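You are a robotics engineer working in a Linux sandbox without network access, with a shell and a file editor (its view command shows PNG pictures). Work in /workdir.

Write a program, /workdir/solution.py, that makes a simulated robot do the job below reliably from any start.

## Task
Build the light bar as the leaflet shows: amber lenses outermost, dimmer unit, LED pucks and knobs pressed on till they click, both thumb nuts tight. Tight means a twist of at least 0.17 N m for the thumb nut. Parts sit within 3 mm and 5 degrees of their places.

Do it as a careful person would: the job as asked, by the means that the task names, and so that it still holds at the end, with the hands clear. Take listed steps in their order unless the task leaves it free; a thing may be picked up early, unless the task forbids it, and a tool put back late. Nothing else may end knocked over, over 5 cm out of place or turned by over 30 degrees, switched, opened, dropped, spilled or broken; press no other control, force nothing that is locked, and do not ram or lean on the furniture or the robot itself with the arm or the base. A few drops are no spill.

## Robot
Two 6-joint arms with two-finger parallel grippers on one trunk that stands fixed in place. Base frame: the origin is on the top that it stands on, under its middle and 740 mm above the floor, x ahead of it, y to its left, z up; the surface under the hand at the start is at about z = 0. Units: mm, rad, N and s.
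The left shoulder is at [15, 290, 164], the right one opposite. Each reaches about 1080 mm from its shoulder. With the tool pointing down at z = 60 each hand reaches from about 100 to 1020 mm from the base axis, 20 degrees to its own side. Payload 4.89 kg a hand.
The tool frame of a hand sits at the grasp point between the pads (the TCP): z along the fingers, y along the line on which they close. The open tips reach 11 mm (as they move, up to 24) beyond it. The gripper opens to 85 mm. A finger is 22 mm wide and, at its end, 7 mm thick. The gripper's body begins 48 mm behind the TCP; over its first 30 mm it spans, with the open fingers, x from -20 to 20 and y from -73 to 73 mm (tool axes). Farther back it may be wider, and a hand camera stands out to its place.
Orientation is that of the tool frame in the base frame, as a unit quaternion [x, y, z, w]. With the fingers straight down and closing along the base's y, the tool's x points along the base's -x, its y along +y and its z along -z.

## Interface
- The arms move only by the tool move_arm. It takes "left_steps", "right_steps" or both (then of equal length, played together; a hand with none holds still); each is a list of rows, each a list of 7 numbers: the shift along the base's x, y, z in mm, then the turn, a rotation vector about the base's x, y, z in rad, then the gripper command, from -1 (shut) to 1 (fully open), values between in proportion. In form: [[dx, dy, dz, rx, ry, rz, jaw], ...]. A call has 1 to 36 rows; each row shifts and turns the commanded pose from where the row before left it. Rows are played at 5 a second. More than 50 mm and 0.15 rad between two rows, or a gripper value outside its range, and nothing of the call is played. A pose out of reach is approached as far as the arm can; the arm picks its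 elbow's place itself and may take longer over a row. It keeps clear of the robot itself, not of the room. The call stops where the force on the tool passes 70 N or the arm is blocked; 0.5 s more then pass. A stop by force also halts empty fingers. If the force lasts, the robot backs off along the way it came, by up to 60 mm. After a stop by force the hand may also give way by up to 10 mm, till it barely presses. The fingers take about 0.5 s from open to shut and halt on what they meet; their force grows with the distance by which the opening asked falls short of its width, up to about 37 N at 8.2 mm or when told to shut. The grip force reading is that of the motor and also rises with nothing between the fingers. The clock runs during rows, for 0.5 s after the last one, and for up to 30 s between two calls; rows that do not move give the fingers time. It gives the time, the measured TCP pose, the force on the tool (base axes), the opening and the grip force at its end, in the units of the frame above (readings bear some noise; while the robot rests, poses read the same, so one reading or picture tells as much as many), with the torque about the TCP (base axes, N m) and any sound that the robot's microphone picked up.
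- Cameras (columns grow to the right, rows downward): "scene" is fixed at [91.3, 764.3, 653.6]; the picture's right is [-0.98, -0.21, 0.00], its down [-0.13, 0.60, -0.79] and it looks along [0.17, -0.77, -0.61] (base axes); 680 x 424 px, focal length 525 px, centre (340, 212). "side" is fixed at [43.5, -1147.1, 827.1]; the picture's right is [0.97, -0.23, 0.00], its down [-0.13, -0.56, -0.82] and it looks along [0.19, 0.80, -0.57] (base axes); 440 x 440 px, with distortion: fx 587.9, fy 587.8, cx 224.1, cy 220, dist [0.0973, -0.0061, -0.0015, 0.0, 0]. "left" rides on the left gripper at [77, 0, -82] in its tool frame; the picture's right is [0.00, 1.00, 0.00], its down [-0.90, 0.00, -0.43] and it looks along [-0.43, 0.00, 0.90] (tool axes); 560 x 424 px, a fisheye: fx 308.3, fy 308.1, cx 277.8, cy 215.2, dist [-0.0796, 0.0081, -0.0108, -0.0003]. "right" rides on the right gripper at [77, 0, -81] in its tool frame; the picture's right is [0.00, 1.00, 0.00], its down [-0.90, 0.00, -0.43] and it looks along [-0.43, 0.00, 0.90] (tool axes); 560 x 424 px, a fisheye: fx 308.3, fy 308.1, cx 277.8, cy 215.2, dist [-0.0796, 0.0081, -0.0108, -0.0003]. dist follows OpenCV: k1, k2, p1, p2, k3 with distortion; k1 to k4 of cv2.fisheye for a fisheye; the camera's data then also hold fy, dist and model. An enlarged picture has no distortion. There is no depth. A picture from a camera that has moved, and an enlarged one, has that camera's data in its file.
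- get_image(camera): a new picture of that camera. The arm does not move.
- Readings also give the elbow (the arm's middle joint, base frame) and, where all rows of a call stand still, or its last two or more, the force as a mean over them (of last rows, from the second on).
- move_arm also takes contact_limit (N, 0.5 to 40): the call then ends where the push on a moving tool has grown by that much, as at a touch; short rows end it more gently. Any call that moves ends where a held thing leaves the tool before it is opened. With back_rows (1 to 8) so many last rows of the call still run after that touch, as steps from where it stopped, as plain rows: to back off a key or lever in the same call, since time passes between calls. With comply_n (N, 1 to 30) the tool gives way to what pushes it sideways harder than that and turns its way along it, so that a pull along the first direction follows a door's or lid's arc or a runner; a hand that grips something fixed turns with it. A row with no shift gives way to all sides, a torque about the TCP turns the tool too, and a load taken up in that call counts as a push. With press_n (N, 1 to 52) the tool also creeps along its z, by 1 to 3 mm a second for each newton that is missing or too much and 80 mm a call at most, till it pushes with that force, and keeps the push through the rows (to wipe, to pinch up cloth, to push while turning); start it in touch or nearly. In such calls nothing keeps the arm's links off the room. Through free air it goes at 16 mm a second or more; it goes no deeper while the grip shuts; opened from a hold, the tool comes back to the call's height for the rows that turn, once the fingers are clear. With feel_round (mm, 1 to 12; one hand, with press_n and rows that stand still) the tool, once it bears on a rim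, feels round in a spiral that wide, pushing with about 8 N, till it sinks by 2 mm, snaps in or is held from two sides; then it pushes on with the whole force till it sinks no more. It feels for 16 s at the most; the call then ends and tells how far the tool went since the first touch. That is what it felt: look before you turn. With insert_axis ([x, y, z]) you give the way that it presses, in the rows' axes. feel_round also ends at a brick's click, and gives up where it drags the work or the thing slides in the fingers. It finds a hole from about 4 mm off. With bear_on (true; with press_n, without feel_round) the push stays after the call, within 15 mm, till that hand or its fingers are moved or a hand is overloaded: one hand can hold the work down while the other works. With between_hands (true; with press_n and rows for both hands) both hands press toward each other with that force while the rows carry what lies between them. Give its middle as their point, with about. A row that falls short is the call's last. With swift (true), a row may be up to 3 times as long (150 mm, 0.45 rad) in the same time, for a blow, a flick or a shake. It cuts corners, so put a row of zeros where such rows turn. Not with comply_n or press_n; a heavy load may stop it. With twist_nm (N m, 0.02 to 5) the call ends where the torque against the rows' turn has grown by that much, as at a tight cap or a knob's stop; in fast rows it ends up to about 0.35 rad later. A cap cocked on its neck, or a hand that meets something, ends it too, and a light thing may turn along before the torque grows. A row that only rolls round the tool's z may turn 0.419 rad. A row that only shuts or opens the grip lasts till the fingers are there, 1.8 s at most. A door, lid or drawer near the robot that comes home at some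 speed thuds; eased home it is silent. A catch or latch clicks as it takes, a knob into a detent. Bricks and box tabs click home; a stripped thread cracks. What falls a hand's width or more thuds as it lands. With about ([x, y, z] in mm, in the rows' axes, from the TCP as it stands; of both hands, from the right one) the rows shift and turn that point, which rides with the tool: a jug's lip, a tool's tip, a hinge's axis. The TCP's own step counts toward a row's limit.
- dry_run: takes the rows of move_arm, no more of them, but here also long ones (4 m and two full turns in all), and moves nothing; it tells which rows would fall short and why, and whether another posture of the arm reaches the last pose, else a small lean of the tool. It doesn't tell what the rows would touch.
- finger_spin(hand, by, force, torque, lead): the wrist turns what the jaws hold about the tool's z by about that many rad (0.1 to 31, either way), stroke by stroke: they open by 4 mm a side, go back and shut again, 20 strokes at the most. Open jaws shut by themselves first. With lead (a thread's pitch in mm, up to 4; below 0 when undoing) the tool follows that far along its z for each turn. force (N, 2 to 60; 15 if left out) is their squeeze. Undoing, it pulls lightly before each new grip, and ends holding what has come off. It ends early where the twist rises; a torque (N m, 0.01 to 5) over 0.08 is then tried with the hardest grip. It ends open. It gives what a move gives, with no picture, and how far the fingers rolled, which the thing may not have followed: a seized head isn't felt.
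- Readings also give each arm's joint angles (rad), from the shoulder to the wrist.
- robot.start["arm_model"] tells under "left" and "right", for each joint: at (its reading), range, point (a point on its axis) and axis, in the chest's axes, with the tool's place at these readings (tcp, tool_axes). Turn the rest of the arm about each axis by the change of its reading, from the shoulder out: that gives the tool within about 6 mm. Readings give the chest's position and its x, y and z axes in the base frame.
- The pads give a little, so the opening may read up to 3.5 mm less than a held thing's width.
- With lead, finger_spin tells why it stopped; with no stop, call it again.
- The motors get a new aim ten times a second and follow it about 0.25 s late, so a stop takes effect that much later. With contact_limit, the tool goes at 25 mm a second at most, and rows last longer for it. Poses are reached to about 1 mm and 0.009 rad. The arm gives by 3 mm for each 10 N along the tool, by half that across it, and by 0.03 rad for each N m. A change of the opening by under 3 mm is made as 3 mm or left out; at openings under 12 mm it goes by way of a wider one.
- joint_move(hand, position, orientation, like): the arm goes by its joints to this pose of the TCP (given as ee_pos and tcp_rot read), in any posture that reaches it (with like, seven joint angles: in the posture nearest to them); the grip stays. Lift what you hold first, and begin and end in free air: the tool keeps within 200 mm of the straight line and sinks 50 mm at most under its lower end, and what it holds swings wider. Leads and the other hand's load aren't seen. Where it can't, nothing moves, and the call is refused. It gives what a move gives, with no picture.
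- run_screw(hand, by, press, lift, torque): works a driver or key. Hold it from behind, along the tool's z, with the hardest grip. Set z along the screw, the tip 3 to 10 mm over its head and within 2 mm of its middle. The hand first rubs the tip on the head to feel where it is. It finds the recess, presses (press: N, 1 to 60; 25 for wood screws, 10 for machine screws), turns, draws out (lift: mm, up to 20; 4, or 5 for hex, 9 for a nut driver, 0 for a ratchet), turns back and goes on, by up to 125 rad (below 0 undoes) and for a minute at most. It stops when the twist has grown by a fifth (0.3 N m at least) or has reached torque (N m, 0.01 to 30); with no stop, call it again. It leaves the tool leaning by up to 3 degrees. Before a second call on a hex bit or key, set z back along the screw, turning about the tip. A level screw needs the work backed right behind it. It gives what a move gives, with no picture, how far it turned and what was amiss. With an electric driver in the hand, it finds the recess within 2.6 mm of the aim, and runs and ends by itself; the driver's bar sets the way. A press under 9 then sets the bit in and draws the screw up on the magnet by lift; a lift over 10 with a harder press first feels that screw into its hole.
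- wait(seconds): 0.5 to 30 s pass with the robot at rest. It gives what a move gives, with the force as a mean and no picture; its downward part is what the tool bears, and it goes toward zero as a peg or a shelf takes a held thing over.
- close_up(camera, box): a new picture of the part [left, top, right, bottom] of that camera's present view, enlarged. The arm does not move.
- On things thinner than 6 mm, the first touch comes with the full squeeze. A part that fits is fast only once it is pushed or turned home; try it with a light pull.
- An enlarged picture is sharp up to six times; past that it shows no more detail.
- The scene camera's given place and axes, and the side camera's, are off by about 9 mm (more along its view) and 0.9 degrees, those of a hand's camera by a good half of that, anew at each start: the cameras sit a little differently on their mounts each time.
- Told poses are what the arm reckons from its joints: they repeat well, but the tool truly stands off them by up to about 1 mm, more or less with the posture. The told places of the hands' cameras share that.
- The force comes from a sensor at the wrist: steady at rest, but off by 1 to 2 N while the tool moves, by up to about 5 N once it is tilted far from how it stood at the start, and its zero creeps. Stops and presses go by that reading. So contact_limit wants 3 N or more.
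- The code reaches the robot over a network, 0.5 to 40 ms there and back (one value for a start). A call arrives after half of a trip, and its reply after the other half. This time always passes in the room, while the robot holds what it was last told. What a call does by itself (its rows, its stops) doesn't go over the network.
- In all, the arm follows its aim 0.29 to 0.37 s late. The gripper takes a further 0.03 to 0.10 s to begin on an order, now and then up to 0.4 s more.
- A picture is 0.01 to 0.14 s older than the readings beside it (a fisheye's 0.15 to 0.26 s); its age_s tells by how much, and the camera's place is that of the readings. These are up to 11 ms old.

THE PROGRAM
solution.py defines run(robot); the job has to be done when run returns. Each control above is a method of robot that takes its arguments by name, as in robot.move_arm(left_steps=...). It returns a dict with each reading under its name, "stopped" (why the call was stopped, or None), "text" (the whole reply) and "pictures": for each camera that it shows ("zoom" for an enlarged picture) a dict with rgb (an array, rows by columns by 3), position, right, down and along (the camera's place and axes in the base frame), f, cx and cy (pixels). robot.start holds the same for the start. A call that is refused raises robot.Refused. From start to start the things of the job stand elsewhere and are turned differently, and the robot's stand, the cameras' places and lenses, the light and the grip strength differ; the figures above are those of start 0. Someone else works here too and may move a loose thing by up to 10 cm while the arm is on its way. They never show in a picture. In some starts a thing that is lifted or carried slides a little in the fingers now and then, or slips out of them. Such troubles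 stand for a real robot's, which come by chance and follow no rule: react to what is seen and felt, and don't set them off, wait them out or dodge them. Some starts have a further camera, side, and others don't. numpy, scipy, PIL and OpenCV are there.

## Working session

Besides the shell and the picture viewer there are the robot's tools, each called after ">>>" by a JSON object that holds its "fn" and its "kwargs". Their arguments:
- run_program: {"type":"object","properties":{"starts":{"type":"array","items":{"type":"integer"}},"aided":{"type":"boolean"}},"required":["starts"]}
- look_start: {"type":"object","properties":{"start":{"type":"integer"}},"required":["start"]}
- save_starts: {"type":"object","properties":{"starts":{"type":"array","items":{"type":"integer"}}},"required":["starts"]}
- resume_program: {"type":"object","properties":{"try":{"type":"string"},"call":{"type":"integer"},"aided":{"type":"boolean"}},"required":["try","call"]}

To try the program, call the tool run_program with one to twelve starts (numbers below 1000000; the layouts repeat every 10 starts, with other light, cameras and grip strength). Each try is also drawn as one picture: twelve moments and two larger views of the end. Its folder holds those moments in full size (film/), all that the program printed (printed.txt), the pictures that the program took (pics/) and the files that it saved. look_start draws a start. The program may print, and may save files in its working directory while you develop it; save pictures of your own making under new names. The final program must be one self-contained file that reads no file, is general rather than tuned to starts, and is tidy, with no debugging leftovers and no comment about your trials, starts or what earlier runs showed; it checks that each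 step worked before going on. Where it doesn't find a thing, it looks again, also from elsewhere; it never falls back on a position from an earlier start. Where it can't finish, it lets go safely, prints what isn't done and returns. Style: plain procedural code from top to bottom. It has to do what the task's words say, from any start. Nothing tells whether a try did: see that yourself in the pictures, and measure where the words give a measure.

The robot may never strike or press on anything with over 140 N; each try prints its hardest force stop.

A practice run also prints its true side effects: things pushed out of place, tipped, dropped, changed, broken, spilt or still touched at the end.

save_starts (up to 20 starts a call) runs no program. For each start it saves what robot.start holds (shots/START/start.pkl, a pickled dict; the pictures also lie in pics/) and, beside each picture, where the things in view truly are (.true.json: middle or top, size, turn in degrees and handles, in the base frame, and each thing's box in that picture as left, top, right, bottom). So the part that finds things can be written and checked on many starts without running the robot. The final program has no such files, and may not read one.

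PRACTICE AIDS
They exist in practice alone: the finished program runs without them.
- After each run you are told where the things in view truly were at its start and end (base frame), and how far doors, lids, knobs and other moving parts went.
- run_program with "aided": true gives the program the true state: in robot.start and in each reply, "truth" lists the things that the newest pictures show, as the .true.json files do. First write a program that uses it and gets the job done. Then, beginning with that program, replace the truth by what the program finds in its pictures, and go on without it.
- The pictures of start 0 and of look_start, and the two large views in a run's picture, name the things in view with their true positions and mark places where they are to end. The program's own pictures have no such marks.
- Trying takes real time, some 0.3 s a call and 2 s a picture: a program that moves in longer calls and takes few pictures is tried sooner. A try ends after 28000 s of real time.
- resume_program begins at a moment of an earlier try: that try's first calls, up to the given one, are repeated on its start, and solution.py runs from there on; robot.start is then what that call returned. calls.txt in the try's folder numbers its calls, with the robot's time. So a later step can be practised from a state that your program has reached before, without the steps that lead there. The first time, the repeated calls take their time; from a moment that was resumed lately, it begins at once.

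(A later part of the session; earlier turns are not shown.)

>>> {"fn": "run_program", "kwargs": {"starts": [31,32,34,35,36,37,38,39,40,43]}}

```text
start 31: the program ran to its end; ended at 1864 s after 1132 calls; force stops 0; side effects: none; picture: runs/019_start31/film.png
truly, at the start (base frame, mm): heat sink middle [197.0, 114.0, 40.0], turned -96.0 degrees; reflector cup middle [360.0, 510.0, 21.0], turned -89.0 degrees; amber lens middle [184.0, -138.0, 13.0], turned -101.0 degrees; reflector cup middle [432.0, 513.0, 21.0], turned -89.0 degrees; opal lens middle [241.0, -224.0, 13.0], turned -101.0 degrees; reflector cup middle [431.0, 441.0, 21.0], turned -89.0 degrees; opal lens middle [168.0, -208.0, 13.0], turned -101.0 degrees; reflector cup middle [435.0, 368.0, 21.0], turned -89.0 degrees; amber lens middle [256.0, -150.0, 13.0], turned -101.0 degrees; light bar cover middle [382.0, 133.0, 23.0], turned -95.0 degrees; spacer sleeve middle [154.0, -283.0, 25.0], turned -101.0 degrees; spacer sleeve middle [213.0, -294.0, 25.0], turned -101.0 degrees; dimmer unit middle [284.0, 504.0, 32.0], turned -86.0 degrees; led puck middle [283.0, 426.0, 10.0], turned -89.0 degrees; led puck middle [288.0, 362.0, 10.0], turned -89.0 degrees; led puck middle [356.0, 362.0, 10.0], turned -89.0 degrees
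truly, at the end (base frame, mm): heat sink middle [194.0, 115.0, 40.0], turned -95.0 degrees; reflector cup middle [204.0, 219.0, 41.0], turned -154.0 degrees; amber lens middle [186.0, 11.0, 61.0], turned 95.0 degrees; reflector cup middle [186.0, 11.0, 41.0], turned 176.0 degrees; opal lens middle [200.0, 170.0, 61.0], turned -86.0 degrees; reflector cup middle [200.0, 170.0, 41.0], turned -155.0 degrees; opal lens middle [190.0, 59.0, 61.0], turned -76.0 degrees; reflector cup middle [190.0, 59.0, 41.0], turned -155.0 degrees; amber lens middle [204.0, 219.0, 61.0], turned 134.0 degrees; light bar cover middle [194.0, 114.0, 47.0], turned -95.0 degrees; spacer sleeve middle [207.0, 255.0, 45.0], turned -129.0 degrees; spacer sleeve middle [182.0, -26.0, 45.0], turned -76.0 degrees; dimmer unit middle [194.0, 115.0, 52.0], turned 85.0 degrees; led puck middle [185.0, 11.0, 30.0], turned -155.0 degrees; led puck middle [189.0, 59.0, 30.0], turned -130.0 degrees; led puck middle [203.0, 219.0, 30.0], turned -123.0 degrees
The light bar is built.
END calls 1132 dry 468 views 137 real 2006 bar 25

start 32: the program ran to its end; ended at 3950 s after 1806 calls; force stops 0; side effects: none; picture: runs/019_start32/film.png
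truly, at the start (base frame, mm): heat sink middle [187.0, -82.0, 40.0], turned 88.0 degrees; reflector cup middle [261.0, 344.0, 21.0], turned -82.0 degrees; amber lens middle [291.0, -327.0, 13.0], turned -109.0 degrees; reflector cup middle [332.0, 357.0, 21.0], turned -82.0 degrees; opal lens middle [336.0, -421.0, 13.0], turned -109.0 degrees; reflector cup middle [341.0, 285.0, 21.0], turned -82.0 degrees; opal lens middle [266.0, -395.0, 13.0], turned -109.0 degrees; reflector cup middle [354.0, 214.0, 21.0], turned -82.0 degrees; amber lens middle [361.0, -349.0, 13.0], turned -109.0 degrees; light bar cover middle [356.0, -71.0, 23.0], turned 70.0 degrees; spacer sleeve middle [242.0, -467.0, 25.0], turned -109.0 degrees; spacer sleeve middle [299.0, -486.0, 25.0], turned -109.0 degrees; dimmer unit middle [187.0, 329.0, 32.0], turned -79.0 degrees; led puck middle [196.0, 252.0, 10.0], turned -82.0 degrees; led puck middle [209.0, 189.0, 10.0], turned -82.0 degrees; led puck middle [277.0, 197.0, 10.0], turned -82.0 degrees
truly, at the end (base frame, mm): heat sink middle [187.0, -82.0, 40.0], turned 88.0 degrees; reflector cup middle [190.0, -26.0, 41.0], turned -143.0 degrees; amber lens middle [191.0, 22.0, 61.0], turned -58.0 degrees; reflector cup middle [186.0, -138.0, 41.0], turned -143.0 degrees; opal lens middle [186.0, -138.0, 61.0], turned -50.0 degrees; reflector cup middle [183.0, -185.0, 41.0], turned -96.0 degrees; opal lens middle [190.0, -26.0, 61.0], turned -36.0 degrees; reflector cup middle [191.0, 22.0, 41.0], turned -129.0 degrees; amber lens middle [183.0, -185.0, 61.0], turned -66.0 degrees; light bar cover middle [187.0, -82.0, 47.0], turned 88.0 degrees; spacer sleeve middle [193.0, 59.0, 45.0], turned -7.0 degrees; spacer sleeve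 middle [183.0, -223.0, 45.0], turned -21.0 degrees; dimmer unit middle [187.0, -82.0, 52.0], turned -92.0 degrees; led puck middle [185.0, -138.0, 30.0], turned -99.0 degrees; led puck middle [191.0, 22.0, 30.0], turned -99.0 degrees; led puck middle [190.0, -26.0, 30.0], turned -107.0 degrees
Not done: thumb nut, thumb nut, knob, knob
END calls 1806 dry 666 views 275 real 6143 bar 21

start 34: the program ran to its end; ended at 1600 s after 910 calls; force stops 0; side effects: none; picture: runs/019_start34/film.png
truly, at the start (base frame, mm): heat sink middle [229.0, 11.0, 40.0], turned -89.0 degrees; reflector cup middle [278.0, 410.0, 21.0], turned -90.0 degrees; amber lens middle [223.0, -301.0, 13.0], turned -64.0 degrees; reflector cup middle [350.0, 412.0, 21.0], turned -90.0 degrees; opal lens middle [321.0, -335.0, 13.0], turned -64.0 degrees; reflector cup middle [348.0, 340.0, 21.0], turned -90.0 degrees; opal lens middle [253.0, -366.0, 13.0], turned -64.0 degrees; reflector cup middle [350.0, 267.0, 21.0], turned -90.0 degrees; amber lens middle [288.0, -267.0, 13.0], turned -64.0 degrees; light bar cover middle [356.0, 5.0, 23.0], turned -86.0 degrees; spacer sleeve middle [287.0, -434.0, 25.0], turned -64.0 degrees; spacer sleeve middle [341.0, -408.0, 25.0], turned -64.0 degrees; dimmer unit middle [202.0, 406.0, 32.0], turned -87.0 degrees; led puck middle [199.0, 328.0, 10.0], turned -90.0 degrees; led puck middle [203.0, 264.0, 10.0], turned -90.0 degrees; led puck middle [271.0, 262.0, 10.0], turned -90.0 degrees
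truly, at the end (base frame, mm): heat sink middle [226.0, 10.0, 40.0], turned -90.0 degrees; reflector cup middle [226.0, -94.0, 41.0], turned -165.0 degrees; amber lens middle [226.0, 113.0, 61.0], turned -17.0 degrees; reflector cup middle [226.0, -46.0, 41.0], turned -165.0 degrees; opal lens middle [226.0, -46.0, 61.0], turned 47.0 degrees; reflector cup middle [225.0, 65.0, 41.0], turned -142.0 degrees; opal lens middle [225.0, 65.0, 61.0], turned -4.0 degrees; reflector cup middle [226.0, 114.0, 41.0], turned -120.0 degrees; amber lens middle [226.0, -94.0, 61.0], turned -33.0 degrees; light bar cover middle [225.0, 10.0, 47.0], turned -90.0 degrees; spacer sleeve middle [226.0, -131.0, 45.0], turned 13.0 degrees; spacer sleeve middle [226.0, 151.0, 45.0], turned 13.0 degrees; dimmer unit middle [226.0, 10.0, 52.0], turned -90.0 degrees; led puck middle [226.0, 114.0, 30.0], turned -120.0 degrees; led puck middle [226.0, -46.0, 30.0], turned -136.0 degrees; led puck middle [226.0, -94.0, 30.0], turned -136.0 degrees
The light bar is built.
END calls 910 dry 270 views 128 real 1670 bar 25

start 35: the program ran to its end; ended at 1461 s after 814 calls; force stops 0; side effects: none; picture: runs/019_start35/film.png
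truly, at the start (base frame, mm): heat sink middle [272.0, 18.0, 40.0], turned -90.0 degrees; reflector cup middle [345.0, 435.0, 21.0], turned -100.0 degrees; amber lens middle [195.0, -278.0, 13.0], turned -87.0 degrees; reflector cup middle [416.0, 424.0, 21.0], turned -100.0 degrees; opal lens middle [271.0, -348.0, 13.0], turned -87.0 degrees; reflector cup middle [401.0, 354.0, 21.0], turned -100.0 degrees; opal lens middle [197.0, -350.0, 13.0], turned -87.0 degrees; reflector cup middle [391.0, 281.0, 21.0], turned -100.0 degrees; amber lens middle [268.0, -272.0, 13.0], turned -87.0 degrees; light bar cover middle [412.0, 6.0, 23.0], turned -113.0 degrees; spacer sleeve middle [201.0, -426.0, 25.0], turned -87.0 degrees; spacer sleeve middle [261.0, -423.0, 25.0], turned -87.0 degrees; dimmer unit middle [269.0, 444.0, 32.0], turned -97.0 degrees; led puck middle [253.0, 368.0, 10.0], turned -100.0 degrees; led puck middle [246.0, 304.0, 10.0], turned -100.0 degrees; led puck middle [313.0, 290.0, 10.0], turned -100.0 degrees
truly, at the end (base frame, mm): heat sink middle [271.0, 18.0, 40.0], turned -90.0 degrees; reflector cup middle [271.0, -86.0, 41.0], turned -160.0 degrees; amber lens middle [271.0, 121.0, 61.0], turned -57.0 degrees; reflector cup middle [271.0, 122.0, 41.0], turned -160.0 degrees; opal lens middle [271.0, 74.0, 61.0], turned -45.0 degrees; reflector cup middle [271.0, 75.0, 41.0], turned -146.0 degrees; opal lens middle [271.0, -38.0, 61.0], turned -57.0 degrees; reflector cup middle [271.0, -38.0, 41.0], turned -149.0 degrees; amber lens middle [271.0, -86.0, 61.0], turned -56.0 degrees; light bar cover middle [271.0, 17.0, 47.0], turned -90.0 degrees; dimmer unit middle [271.0, 18.0, 52.0], turned -90.0 degrees; led puck middle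 [271.0, 122.0, 30.0], turned -145.0 degrees; led puck middle [271.0, -38.0, 30.0], turned -128.0 degrees; led puck middle [271.0, -86.0, 30.0], turned -130.0 degrees; led puck middle [271.0, 74.0, 30.0], turned -160.0 degrees; thumb nut middle [271.0, -123.0, 76.0], turned -90.0 degrees
The light bar is built.
END calls 814 dry 257 views 110 real 1547 bar 25

start 36: the program ran to its end; ended at 2443 s after 1338 calls; force stops 4, the hardest at 110 N; side effects: none; picture: runs/019_start36/film.png
truly, at the start (base frame, mm): heat sink middle [235.0, -92.0, 40.0], turned -88.0 degrees; reflector cup middle [240.0, 300.0, 21.0], turned -89.0 degrees; amber lens middle [254.0, -344.0, 13.0], turned -84.0 degrees; reflector cup middle [312.0, 303.0, 21.0], turned -89.0 degrees; opal lens middle [333.0, -411.0, 13.0], turned -84.0 degrees; reflector cup middle [311.0, 231.0, 21.0], turned -89.0 degrees; opal lens middle [259.0, -416.0, 13.0], turned -84.0 degrees; reflector cup middle [315.0, 158.0, 21.0], turned -89.0 degrees; amber lens middle [327.0, -335.0, 13.0], turned -84.0 degrees; light bar cover middle [392.0, -77.0, 23.0], turned -81.0 degrees; spacer sleeve middle [266.0, -492.0, 25.0], turned -84.0 degrees; spacer sleeve middle [326.0, -486.0, 25.0], turned -84.0 degrees; dimmer unit middle [164.0, 296.0, 32.0], turned -86.0 degrees; led puck middle [163.0, 218.0, 10.0], turned -89.0 degrees; led puck middle [168.0, 154.0, 10.0], turned -89.0 degrees; led puck middle [236.0, 152.0, 10.0], turned -89.0 degrees
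truly, at the end (base frame, mm): heat sink middle [505.0, 146.0, 40.0], turned -147.0 degrees; reflector cup middle [458.0, 116.0, 41.0], turned 178.0 degrees; amber lens middle [610.0, 200.0, 65.0], turned -78.0 degrees; reflector cup middle [417.0, 89.0, 41.0], turned -153.0 degrees; opal lens middle [573.0, 182.0, 65.0], turned -84.0 degrees; reflector cup middle [603.0, 201.0, 47.0], turned 170.0 degrees; opal lens middle [459.0, 115.0, 61.0], turned -72.0 degrees; reflector cup middle [566.0, 180.0, 47.0], turned 178.0 degrees; amber lens middle [417.0, 89.0, 61.0], turned -81.0 degrees; light bar cover middle [512.0, 142.0, 57.0], turned -148.0 degrees; spacer sleeve middle [386.0, 70.0, 46.0], turned -156.0 degrees; spacer sleeve middle [623.0, 223.0, 45.0], turned -24.0 degrees; dimmer unit middle [505.0, 146.0, 52.0], turned -147.0 degrees; led puck middle [592.0, 202.0, 30.0], turned -146.0 degrees; led puck middle [417.0, 90.0, 30.0], turned -161.0 degrees; led puck middle [458.0, 116.0, 30.0], turned -161.0 degrees
Not done: thumb nut, thumb nut, knob, knob
END calls 1338 dry 332 views 243 real 3525 bar 21

start 37: the program ran to its end; ended at 2017 s after 1103 calls; force stops 0; side effects: none; picture: runs/019_start37/film.png
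truly, at the start (base frame, mm): heat sink middle [255.0, 12.0, 40.0], turned -89.0 degrees; reflector cup middle [277.0, 445.0, 21.0], turned -66.0 degrees; amber lens middle [259.0, -229.0, 13.0], turned -101.0 degrees; reflector cup middle [342.0, 477.0, 21.0], turned -66.0 degrees; opal lens middle [315.0, -316.0, 13.0], turned -101.0 degrees; reflector cup middle [369.0, 410.0, 21.0], turned -66.0 degrees; opal lens middle [243.0, -300.0, 13.0], turned -101.0 degrees; reflector cup middle [402.0, 345.0, 21.0], turned -66.0 degrees; amber lens middle [331.0, -242.0, 13.0], turned -101.0 degrees; light bar cover middle [429.0, 10.0, 23.0], turned 100.0 degrees; spacer sleeve middle [227.0, -374.0, 25.0], turned -101.0 degrees; spacer sleeve middle [286.0, -386.0, 25.0], turned -101.0 degrees; dimmer unit middle [209.0, 411.0, 32.0], turned -63.0 degrees; led puck middle [239.0, 339.0, 10.0], turned -66.0 degrees; led puck middle [269.0, 282.0, 10.0], turned -66.0 degrees; led puck middle [332.0, 308.0, 10.0], turned -66.0 degrees
truly, at the end (base frame, mm): heat sink middle [253.0, 12.0, 40.0], turned -89.0 degrees; reflector cup middle [254.0, -92.0, 41.0], turned -116.0 degrees; amber lens middle [253.0, -92.0, 61.0], turned 69.0 degrees; reflector cup middle [252.0, 68.0, 41.0], turned -141.0 degrees; opal lens middle [253.0, -43.0, 61.0], turned -46.0 degrees; reflector cup middle [253.0, -44.0, 41.0], turned -125.0 degrees; opal lens middle [251.0, 68.0, 61.0], turned -71.0 degrees; reflector cup middle [251.0, 116.0, 41.0], turned -155.0 degrees; amber lens middle [251.0, 116.0, 61.0], turned -56.0 degrees; light bar cover middle [253.0, 12.0, 47.0], turned 90.0 degrees; dimmer unit middle [253.0, 12.0, 52.0], turned -89.0 degrees; led puck middle [252.0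, 68.0, 30.0], turned -110.0 degrees; led puck middle [253.0, -44.0, 30.0], turned -110.0 degrees; led puck middle [254.0, -92.0, 30.0], turned -80.0 degrees; led puck middle [251.0, 116.0, 30.0], turned -134.0 degrees; thumb nut middle [251.0, 153.0, 76.0], turned -104.0 degrees
The light bar is built.
END calls 1103 dry 327 views 157 real 2225 bar 25

start 38: the program ran to its end; ended at 4471 s after 1500 calls; force stops 0; side effects: none; picture: runs/019_start38/film.png
truly, at the start (base frame, mm): heat sink middle [181.0, -70.0, 40.0], turned 117.0 degrees; reflector cup middle [330.0, 360.0, 21.0], turned -102.0 degrees; amber lens middle [253.0, -302.0, 13.0], turned -92.0 degrees; reflector cup middle [401.0, 347.0, 21.0], turned -102.0 degrees; opal lens middle [323.0, -378.0, 13.0], turned -92.0 degrees; reflector cup middle [384.0, 277.0, 21.0], turned -102.0 degrees; opal lens middle [249.0, -374.0, 13.0], turned -92.0 degrees; reflector cup middle [371.0, 205.0, 21.0], turned -102.0 degrees; amber lens middle [326.0, -302.0, 13.0], turned -92.0 degrees; light bar cover middle [392.0, -32.0, 23.0], turned -93.0 degrees; spacer sleeve middle [246.0, -450.0, 25.0], turned -92.0 degrees; spacer sleeve middle [306.0, -452.0, 25.0], turned -92.0 degrees; dimmer unit middle [255.0, 372.0, 32.0], turned -99.0 degrees; led puck middle [236.0, 296.0, 10.0], turned -102.0 degrees; led puck middle [227.0, 233.0, 10.0], turned -102.0 degrees; led puck middle [293.0, 217.0, 10.0], turned -102.0 degrees
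truly, at the end (base frame, mm): heat sink middle [181.0, -70.0, 40.0], turned 117.0 degrees; reflector cup middle [207.0, -120.0, 41.0], turned -150.0 degrees; amber lens middle [231.0, -164.0, 65.0], turned -56.0 degrees; reflector cup middle [134.0, 22.0, 41.0], turned 82.0 degrees; opal lens middle [323.0, -378.0, 13.0], turned -92.0 degrees; reflector cup middle [156.0, -21.0, 41.0], turned -105.0 degrees; opal lens middle [249.0, -374.0, 13.0], turned -92.0 degrees; reflector cup middle [229.0, -163.0, 41.0], turned -151.0 degrees; amber lens middle [134.0, 23.0, 61.0], turned 40.0 degrees; light bar cover middle [392.0, -32.0, 23.0], turned -93.0 degrees; spacer sleeve middle [246.0, -450.0, 25.0], turned -92.0 degrees; spacer sleeve middle [306.0, -452.0, 25.0], turned -92.0 degrees; dimmer unit middle [181.0, -70.0, 52.0], turned 117.0 degrees; led puck middle [134.0, 22.0, 30.0], turned -61.0 degrees; led puck middle [207.0, -120.0, 30.0], turned -119.0 degrees; led puck middle [156.0, -20.0, 30.0], turned -89.0 degrees
Not done: amber lens, opal lens, opal lens, spacer sleeve, spacer sleeve, cover, thumb nut, thumb nut, knob, knob
END calls 1500 dry 401 views 300 real 6983 bar 15

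start 39: the program ran to its end; ended at 3647 s after 1388 calls; force stops 0; side effects: none; picture: runs/019_start39/film.png
truly, at the start (base frame, mm): heat sink middle [227.0, 21.0, 40.0], turned -95.0 degrees; reflector cup middle [280.0, 434.0, 21.0], turned -87.0 degrees; amber lens middle [236.0, -255.0, 13.0], turned -105.0 degrees; reflector cup middle [352.0, 440.0, 21.0], turned -87.0 degrees; opal lens middle [287.0, -345.0, 13.0], turned -105.0 degrees; reflector cup middle [354.0, 368.0, 21.0], turned -87.0 degrees; opal lens middle [216.0, -324.0, 13.0], turned -105.0 degrees; reflector cup middle [361.0, 295.0, 21.0], turned -87.0 degrees; amber lens middle [307.0, -272.0, 13.0], turned -105.0 degrees; light bar cover middle [364.0, 49.0, 23.0], turned -100.0 degrees; spacer sleeve middle [197.0, -398.0, 25.0], turned -105.0 degrees; spacer sleeve middle [255.0, -413.0, 25.0], turned -105.0 degrees; dimmer unit middle [205.0, 425.0, 32.0], turned -84.0 degrees; led puck middle [207.0, 347.0, 10.0], turned -87.0 degrees; led puck middle [215.0, 284.0, 10.0], turned -87.0 degrees; led puck middle [283.0, 285.0, 10.0], turned -87.0 degrees
truly, at the end (base frame, mm): heat sink middle [229.0, 22.0, 40.0], turned -96.0 degrees; reflector cup middle [223.0, -34.0, 41.0], turned -153.0 degrees; amber lens middle [321.0, -151.0, 37.0], turned -105.0 degrees; reflector cup middle [272.0, 311.0, 21.0], turned 160.0 degrees; opal lens middle [287.0, -345.0, 13.0], turned -105.0 degrees; reflector cup middle [321.0, -151.0, 17.0], turned -162.0 degrees; opal lens middle [216.0, -324.0, 13.0], turned -105.0 degrees; reflector cup middle [239.0, 126.0, 41.0], turned -137.0 degrees; amber lens middle [239.0, 126.0, 61.0], turned -65.0 degrees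; light bar cover middle [364.0, 49.0, 23.0], turned -100.0 degrees; spacer sleeve middle [197.0, -398.0, 25.0], turned -105.0 degrees; spacer sleeve middle [255.0, -413.0, 25.0], turned -105.0 degrees; dimmer unit middle [229.0, 22.0, 52.0], turned -96.0 degrees; led puck middle [235.0, 78.0, 30.0], turned -137.0 degrees; led puck middle [223.0, -33.0, 30.0], turned -113.0 degrees; led puck middle [218.0, -81.0, 30.0], turned -138.0 degrees
Not done: amber lens, opal lens, opal lens, spacer sleeve, spacer sleeve, cover, thumb nut, thumb nut, knob, knob
END calls 1388 dry 409 views 250 real 6027 bar 15

start 40: the program ran to its end; ended at 3080 s after 1141 calls; force stops 0; side effects: none; picture: runs/019_start40/film.png
truly, at the start (base frame, mm): heat sink middle [225.0, -32.0, 40.0], turned -97.0 degrees; reflector cup middle [286.0, 355.0, 21.0], turned -85.0 degrees; amber lens middle [226.0, -285.0, 13.0], turned -97.0 degrees; reflector cup middle [358.0, 363.0, 21.0], turned -85.0 degrees; opal lens middle [287.0, -368.0, 13.0], turned -97.0 degrees; reflector cup middle [362.0, 291.0, 21.0], turned -85.0 degrees; opal lens middle [214.0, -357.0, 13.0], turned -97.0 degrees; reflector cup middle [371.0, 219.0, 21.0], turned -85.0 degrees; amber lens middle [298.0, -293.0, 13.0], turned -97.0 degrees; light bar cover middle [354.0, -39.0, 23.0], turned -77.0 degrees; spacer sleeve middle [205.0, -432.0, 25.0], turned -97.0 degrees; spacer sleeve middle [264.0, -440.0, 25.0], turned -97.0 degrees; dimmer unit middle [211.0, 345.0, 32.0], turned -82.0 degrees; led puck middle [215.0, 267.0, 10.0], turned -85.0 degrees; led puck middle [224.0, 204.0, 10.0], turned -85.0 degrees; led puck middle [292.0, 207.0, 10.0], turned -85.0 degrees
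truly, at the end (base frame, mm): heat sink middle [225.0, -32.0, 40.0], turned -97.0 degrees; reflector cup middle [233.0, 24.0, 41.0], turned -137.0 degrees; amber lens middle [238.0, 72.0, 61.0], turned -74.0 degrees; reflector cup middle [218.0, -87.0, 41.0], turned -137.0 degrees; opal lens middle [287.0, -368.0, 13.0], turned -97.0 degrees; reflector cup middle [213.0, -135.0, 41.0], turned -138.0 degrees; opal lens middle [214.0, -357.0, 13.0], turned -97.0 degrees; reflector cup middle [238.0, 72.0, 41.0], turned -123.0 degrees; amber lens middle [284.0, -50.0, 9.0], turned -139.0 degrees; light bar cover middle [355.0, -39.0, 23.0], turned -77.0 degrees; spacer sleeve middle [205.0, -432.0, 25.0], turned -97.0 degrees; spacer sleeve middle [264.0, -440.0, 25.0], turned -97.0 degrees; dimmer unit middle [225.0, -32.0, 52.0], turned -97.0 degrees; led puck middle [218.0, -87.0, 30.0], turned -107.0 degrees; led puck middle [232.0, 24.0, 30.0], turned -124.0 degrees; led puck middle [238.0, 71.0, 30.0], turned -122.0 degrees
Not done: amber lens, opal lens, opal lens, spacer sleeve, spacer sleeve, cover, thumb nut, thumb nut, knob, knob
END calls 1141 dry 348 views 200 real 5394 bar 15

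start 43: the program ran to its end; ended at 5531 s after 2138 calls; force stops 0; side effects: none; picture: runs/019_start43/film.png
truly, at the start (base frame, mm): heat sink middle [251.0, -71.0, 40.0], turned -96.0 degrees; reflector cup middle [266.0, 348.0, 21.0], turned -93.0 degrees; amber lens middle [219.0, -342.0, 13.0], turned -97.0 degrees; reflector cup middle [338.0, 347.0, 21.0], turned -93.0 degrees; opal lens middle [281.0, -424.0, 13.0], turned -97.0 degrees; reflector cup middle [332.0, 275.0, 21.0], turned -93.0 degrees; opal lens middle [208.0, -413.0, 13.0], turned -97.0 degrees; reflector cup middle [332.0, 202.0, 21.0], turned -93.0 degrees; amber lens middle [291.0, -349.0, 13.0], turned -97.0 degrees; light bar cover middle [387.0, -102.0, 23.0], turned -96.0 degrees; spacer sleeve middle [199.0, -489.0, 25.0], turned -97.0 degrees; spacer sleeve middle [258.0, -496.0, 25.0], turned -97.0 degrees; dimmer unit middle [190.0, 348.0, 32.0], turned -90.0 degrees; led puck middle [184.0, 270.0, 10.0], turned -93.0 degrees; led puck middle [185.0, 206.0, 10.0], turned -93.0 degrees; led puck middle [253.0, 201.0, 10.0], turned -93.0 degrees
truly, at the end (base frame, mm): heat sink middle [263.0, -103.0, 40.0], turned -103.0 degrees; reflector cup middle [239.0, -204.0, 41.0], turned -148.0 degrees; amber lens middle [239.0, -204.0, 61.0], turned -76.0 degrees; reflector cup middle [276.0, -49.0, 41.0], turned -153.0 degrees; opal lens middle [277.0, -49.0, 61.0], turned -36.0 degrees; reflector cup middle [250.0, -158.0, 41.0], turned -170.0 degrees; opal lens middle [251.0, -158.0, 61.0], turned -50.0 degrees; reflector cup middle [287.0, -2.0, 41.0], turned -119.0 degrees; amber lens middle [288.0, -2.0, 61.0], turned -43.0 degrees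; light bar cover middle [263.0, -102.0, 47.0], turned -103.0 degrees; spacer sleeve middle [229.0, -240.0, 45.0], turned 9.0 degrees; spacer sleeve middle [295.0, 35.0, 45.0], turned -67.0 degrees; dimmer unit middle [263.0, -103.0, 52.0], turned -103.0 degrees; led puck middle [238.0, -204.0, 30.0], turned -136.0 degrees; led puck middle [276.0, -48.0, 30.0], turned -121.0 degrees; led puck middle [287.0, -2.0, 30.0], turned -121.0 degrees
Not done: thumb nut, knob, knob
END calls 2138 dry 748 views 354 real 7862 bar 22
```

```bash
cd /workdir && for s in 32 36 38; do python3 summ.py 19 x $s | cut -c1-900; done
```

```text
== runs/019_start32 ['Not done: thumb nut, thumb nut, knob, knob', 'END calls 1806 dry 666 views 275 real 6143 bar 21']
  LED puck@56.0          #151 L0 bar0.95 DROP[190,-26,98] h=-5.6 LOWERFAIL bar0.94 insp[v26 0.99 -0.0 -0.3 -0.5] INSEAT bar0.94 insp[v27 0.99 0.0 -0.3 -0.6] ~snap
  reflector cup@-104.0   #386 R0 bar0.95 held[v50 0.83 x-0.4 z0.6 r0.0] DROP[184,-186,64] RETRY(h=8.0) bar0.92 held[v52 0.88 x-3.2 z4.4 r-0.1]! h=-0.2 bar0.75 insp[v53 0.94 0.6 0.2 -0.7]
  amber lens@104.0       #485 R7 bar0.92 ref[0.98 -0.1 0.1] DROP[193,23,111] h=-6.3 LOWERFAIL bar0.75 insp[v57 0.88 0.1 0.7 -0.1] INSEAT bar0.75 insp[v58 0.88 -0.0 0.6 -0.3]
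  opal lens@-56.0        #581 R0 bar0.82 ref[0.93 -0.1 0.0] held[v69 0.88 x0.2 z0.1 r-0.2] DROP[186,-138,94] h=11.1 LOWERFAIL bar0.69 insp[v71 0.67 -2.2 -0.1 5.8]BAD SURVEY SEEK True opal lens[187, -137, 52, 0, 0] R0 RETRY(h=-5.7) bar0.65 ref[0.92 0.1 -0.7] held[v82 0.85 x0.1 z-0.3 r0.2] h=-0.4 bar0.73 insp[v83 0.93 -0.4 -0.5 0.1]
  spacer sleeve@141.0    #661 R7 bar0.72 peg[0.83 -0.1 0.1] held[v86 0.88 x0.1 z0.6 r-0.0] DROP[193,61,130] h=55.2 LOWERFAIL bar0.69 insp[v88 0.95 0.3 -0.2 0.6] INSEAT bar0.68 insp[v89 0.96 0.3 -0.1 0.7]
  thumb nut@141.0        #750 R0 DROP[415,-180,122] thu[0.20 0.0 -0.8] h=-6.1 LOWERFAIL SURVEY R0 seen(t180) PICKFAIL R60 seen(t180) h=-6.0 LOWERFAIL held[v105 0.88 x0.4 z-0.5 r-0.2] SETDOWN[362, -8, 12, 74, 90] L-30 GONE PICKFAIL SURVEY SEEK True thumb nut[358, -5, 12, 75, 90] L-30 GONE PICKFAIL SURVEY SEEK True thumb nut[358, -4, 12, 75, 90] L-30 GONE PICKFAIL SURVEY SEEK True thumb nut[357, -5, 12, 74, 92] L-30 GONE PICKFAIL SURVEY SEEK True thumb nut[358, -5, 12, 75, 90] L-30 GONE PICKFAIL SURVEY SEEK True thumb nut[358, -5, 12, 75, 91] L-30 GONE PICKFAIL SURVEY SEEK True thumb nut[358, -5, 12, 74, 90] L-30 GONE PICKFAIL SURVEY SEEK True thumb nut[358, -5, 12, 75, 90] L-30 GONE PICKFAIL SURVEY SEEK True thumb nut[358, -5, 12, 75, 91] L-30 GONE PICKFAIL INSTALL FALSE
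== runs/019_start36 ['Not done: thumb nut, thumb nut, knob, knob', 'END calls 1338 dry 332 views 243 real 3525 bar 21']
  LED puck@56.0          #160 L0 bar0.93 held[v25 1.00 x0.1 z-0.0 r0.1] DROP[234,-36,54] h=2.9 bar0.90 insp[v26 1.00 -0.2 -0.1 -0.5] ~snap
  reflector cup@56.0     #273 L0 bar0.92 DROP[233,-35,113] h=-5.7 LOWERFAIL bar0.87 insp[v42 0.95 0.1 0.3 0.1] INSEAT bar0.86 insp[v43 0.94 0.1 0.3 0.0]
  amber lens@104.0       #357 R0 DROP[238,37,124] amb[0.17 0.5 -0.3] h=-6.5 LOWERFAIL bar0.77 insp[v54 0.77 2.9 -0.7 1.3]BAD bar0.68 insp[v56 0.81 -2.9 1.7 1.9]BAD SURVEY R7 RETRY(h=-5.3) bar0.88 ref[0.93 -0.1 -0.1] held[v63 0.84 x0.5 z0.2 r-0.2] h=0.6 bar0.76 insp[v64 0.85 0.1 -0.8 -1.1]
  opal lens@-56.0        #480 R15 bar0.74 ref[0.93 0.0 -0.0] DROP[240,-146,97] h=-6.4 LOWERFAIL bar0.63 insp[v76 0.95 1.1 0.8 -0.6] INSEAT bar0.65 insp[v77 0.94 1.1 0.8 -0.7]
  spacer sleeve@141.0    #528 R0 bar0.66 peg[0.52 0.2 0.1] held[v80 0.83 x0.3 z0.6 r0.2] h=-0.3 bar0.68 insp[v81 0.89 0.8 0.1 0.5]
  spacer sleeve@-141.0   #552 R7 ~thud DROP[296,-420,145] spa[0.25 -0.2 -1.2] h=-5.6 LOWERFAIL bar0.33NONE insp[v84 0.33 -2.0 0.2 1.0]BAD SURVEY R7 RETRY(h=-5.2) bar0.28NONE FINDBAR bar0.66 peg[0.64 0.0 -0.1] held[v93 0.85 x0.5 z0.9 r-0.1] h=-0.6 bar0.62 insp[v94 0.97 0.2 0.0 -0.4]
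  thumb nut@141.0        #661 R0 bar0.80 peg[0.62 0.1 -0.3] held[v101 0.94 x1.0 z0.2 r0.1] DROP[231,49,98] RETRY(h=1.5) bar0.15NONE FINDBAR {#699 stopped in row 11 (right hand): the force on the tool passed its limit at 96 N (the readin} bar0.07NONE FINDBAR {#715 stopped in row 11 (right hand): the force on the tool passed its limit at 90 N (the readin} bar0.04NONE FINDBAR h=1.5 LOWERFAIL held[v117 0.23 x-1.7 z1.3 r-1.1]! {#733 stopped in row 8 (right hand): the force on the tool passed its limit at 110 N (the readin} SETDOWN[397, -324, 4, 90, 0] RETRY(h=1.5) {#735 stopped in row 7 (right hand): the force on the tool passed its limit at 84 N (the reading} bar0.06NONE FINDBAR ~thud bar0.13NONE FINDBAR bar0.12NONE FINDBAR h=1.5 LOWERFAIL held[v133 0.28 x-0.6 z-0.4 r3.7]! SETDOWN[380, -0, 0, 135, 0] L0 GONE PICKFAIL SURVEY SEEK True thumb nut[386, 9, 11, -121, 84] L45 seen(t90) h=-6.7 LOWER
== runs/019_start38 ['Not done: amber lens, opal lens, opal lens, spacer sleeve, spacer sleeve, cover, thumb nut, thumb nut, knob, knob', 'END calls 1500 dry 401 views 300 real 6983 bar 15']
  LED puck@104.0         #96 L15 bar0.80 held[v21 0.99 x-0.3 z0.1 r0.3] DROP[137,22,63] ~snap h=8.2 LOWERFAIL {#129 stopped in row 3 (left hand): the held thing left the tool; the commanded pose is now the } bar0.85 insp[v23 0.95 -0.2 -0.1 -0.1] INSEAT bar0.84 insp[v24 0.95 -0.1 -0.2 -0.0]
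  reflector cup@104.0    #243 L15 bar0.84 DROP[137,22,129] h=-6.5 LOWERFAIL bar0.61 insp[v40 0.23 -2.1 -1.1 -7.5]BAD bar0.76 insp[v42 0.18 0.3 0.7 -1.3]BAD bar0.76 insp[v44 0.28 5.1 -1.9 -4.5]BAD bar0.63 insp[v46 0.25 3.2 -4.1 -15.3]BAD SURVEY SEEK True reflector cup[184, 36, 20, 30, 89] L-30 seen(t90) h=-6.8 LOWERFAIL held[v54 0.95 x-0.7 z-0.4 r-0.1] SETDOWN[304, 45, 0, 75, 0] L15 RETRY(h=-6.7) bar0.82 held[v57 0.91 x0.3 z-0.3 r-0.1] h=-0.3 bar0.81 insp[v58 0.83 0.1 -0.2 0.0]
  amber lens@-104.0      #467 R7 DROP[230,-138,125] amb[0.17 0.7 -0.1] h=-6.1 LOWERFAIL bar0.78 insp[v77 0.58 1.6 -2.4 -0.9]BAD SURVEY SEEK False bar0.80 insp[v97 0.59 1.3 -2.2 -0.1]BAD SURVEY SEEK False bar0.79 insp[v117 0.58 1.3 -2.2 -0.4]BAD SURVEY SEEK False bar0.80 insp[v137 0.57 1.3 -2.2 -0.0]BAD SURVEY SEEK False bar0.80 insp[v157 0.59 1.6 -3.0 -5.7]BAD SURVEY SEEK False bar0.79 insp[v177 0.60 1.2 -2.3 0.3]BAD SURVEY SEEK False bar0.78 insp[v197 0.58 1.0 -2.2 0.8]BAD SURVEY SEEK True amber lens[226, -158, 61, -72, 36] R0 GONE PICKFAIL bar0.80 insp[v218 0.51 1.1 -2.2 0.2]BAD SURVEY SEEK True amber lens[228, -159, 55, -102, 17] R0 GONE PICKFAIL bar0.79 insp[v239 0.56 1.3 -2.3 -0.5]BAD SURVEY SEEK True amber lens[209, -120, 40, -0, 7] R0 GONE PICKFAIL bar0.81 insp[v260 0.56 1.6 -2.3 -0.3]BAD SURVEY SEEK False bar0.79 insp[v280 0.58 1.2 -2.2 -0.3]BAD SURVEY SEEK True amber lens[209, -
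```

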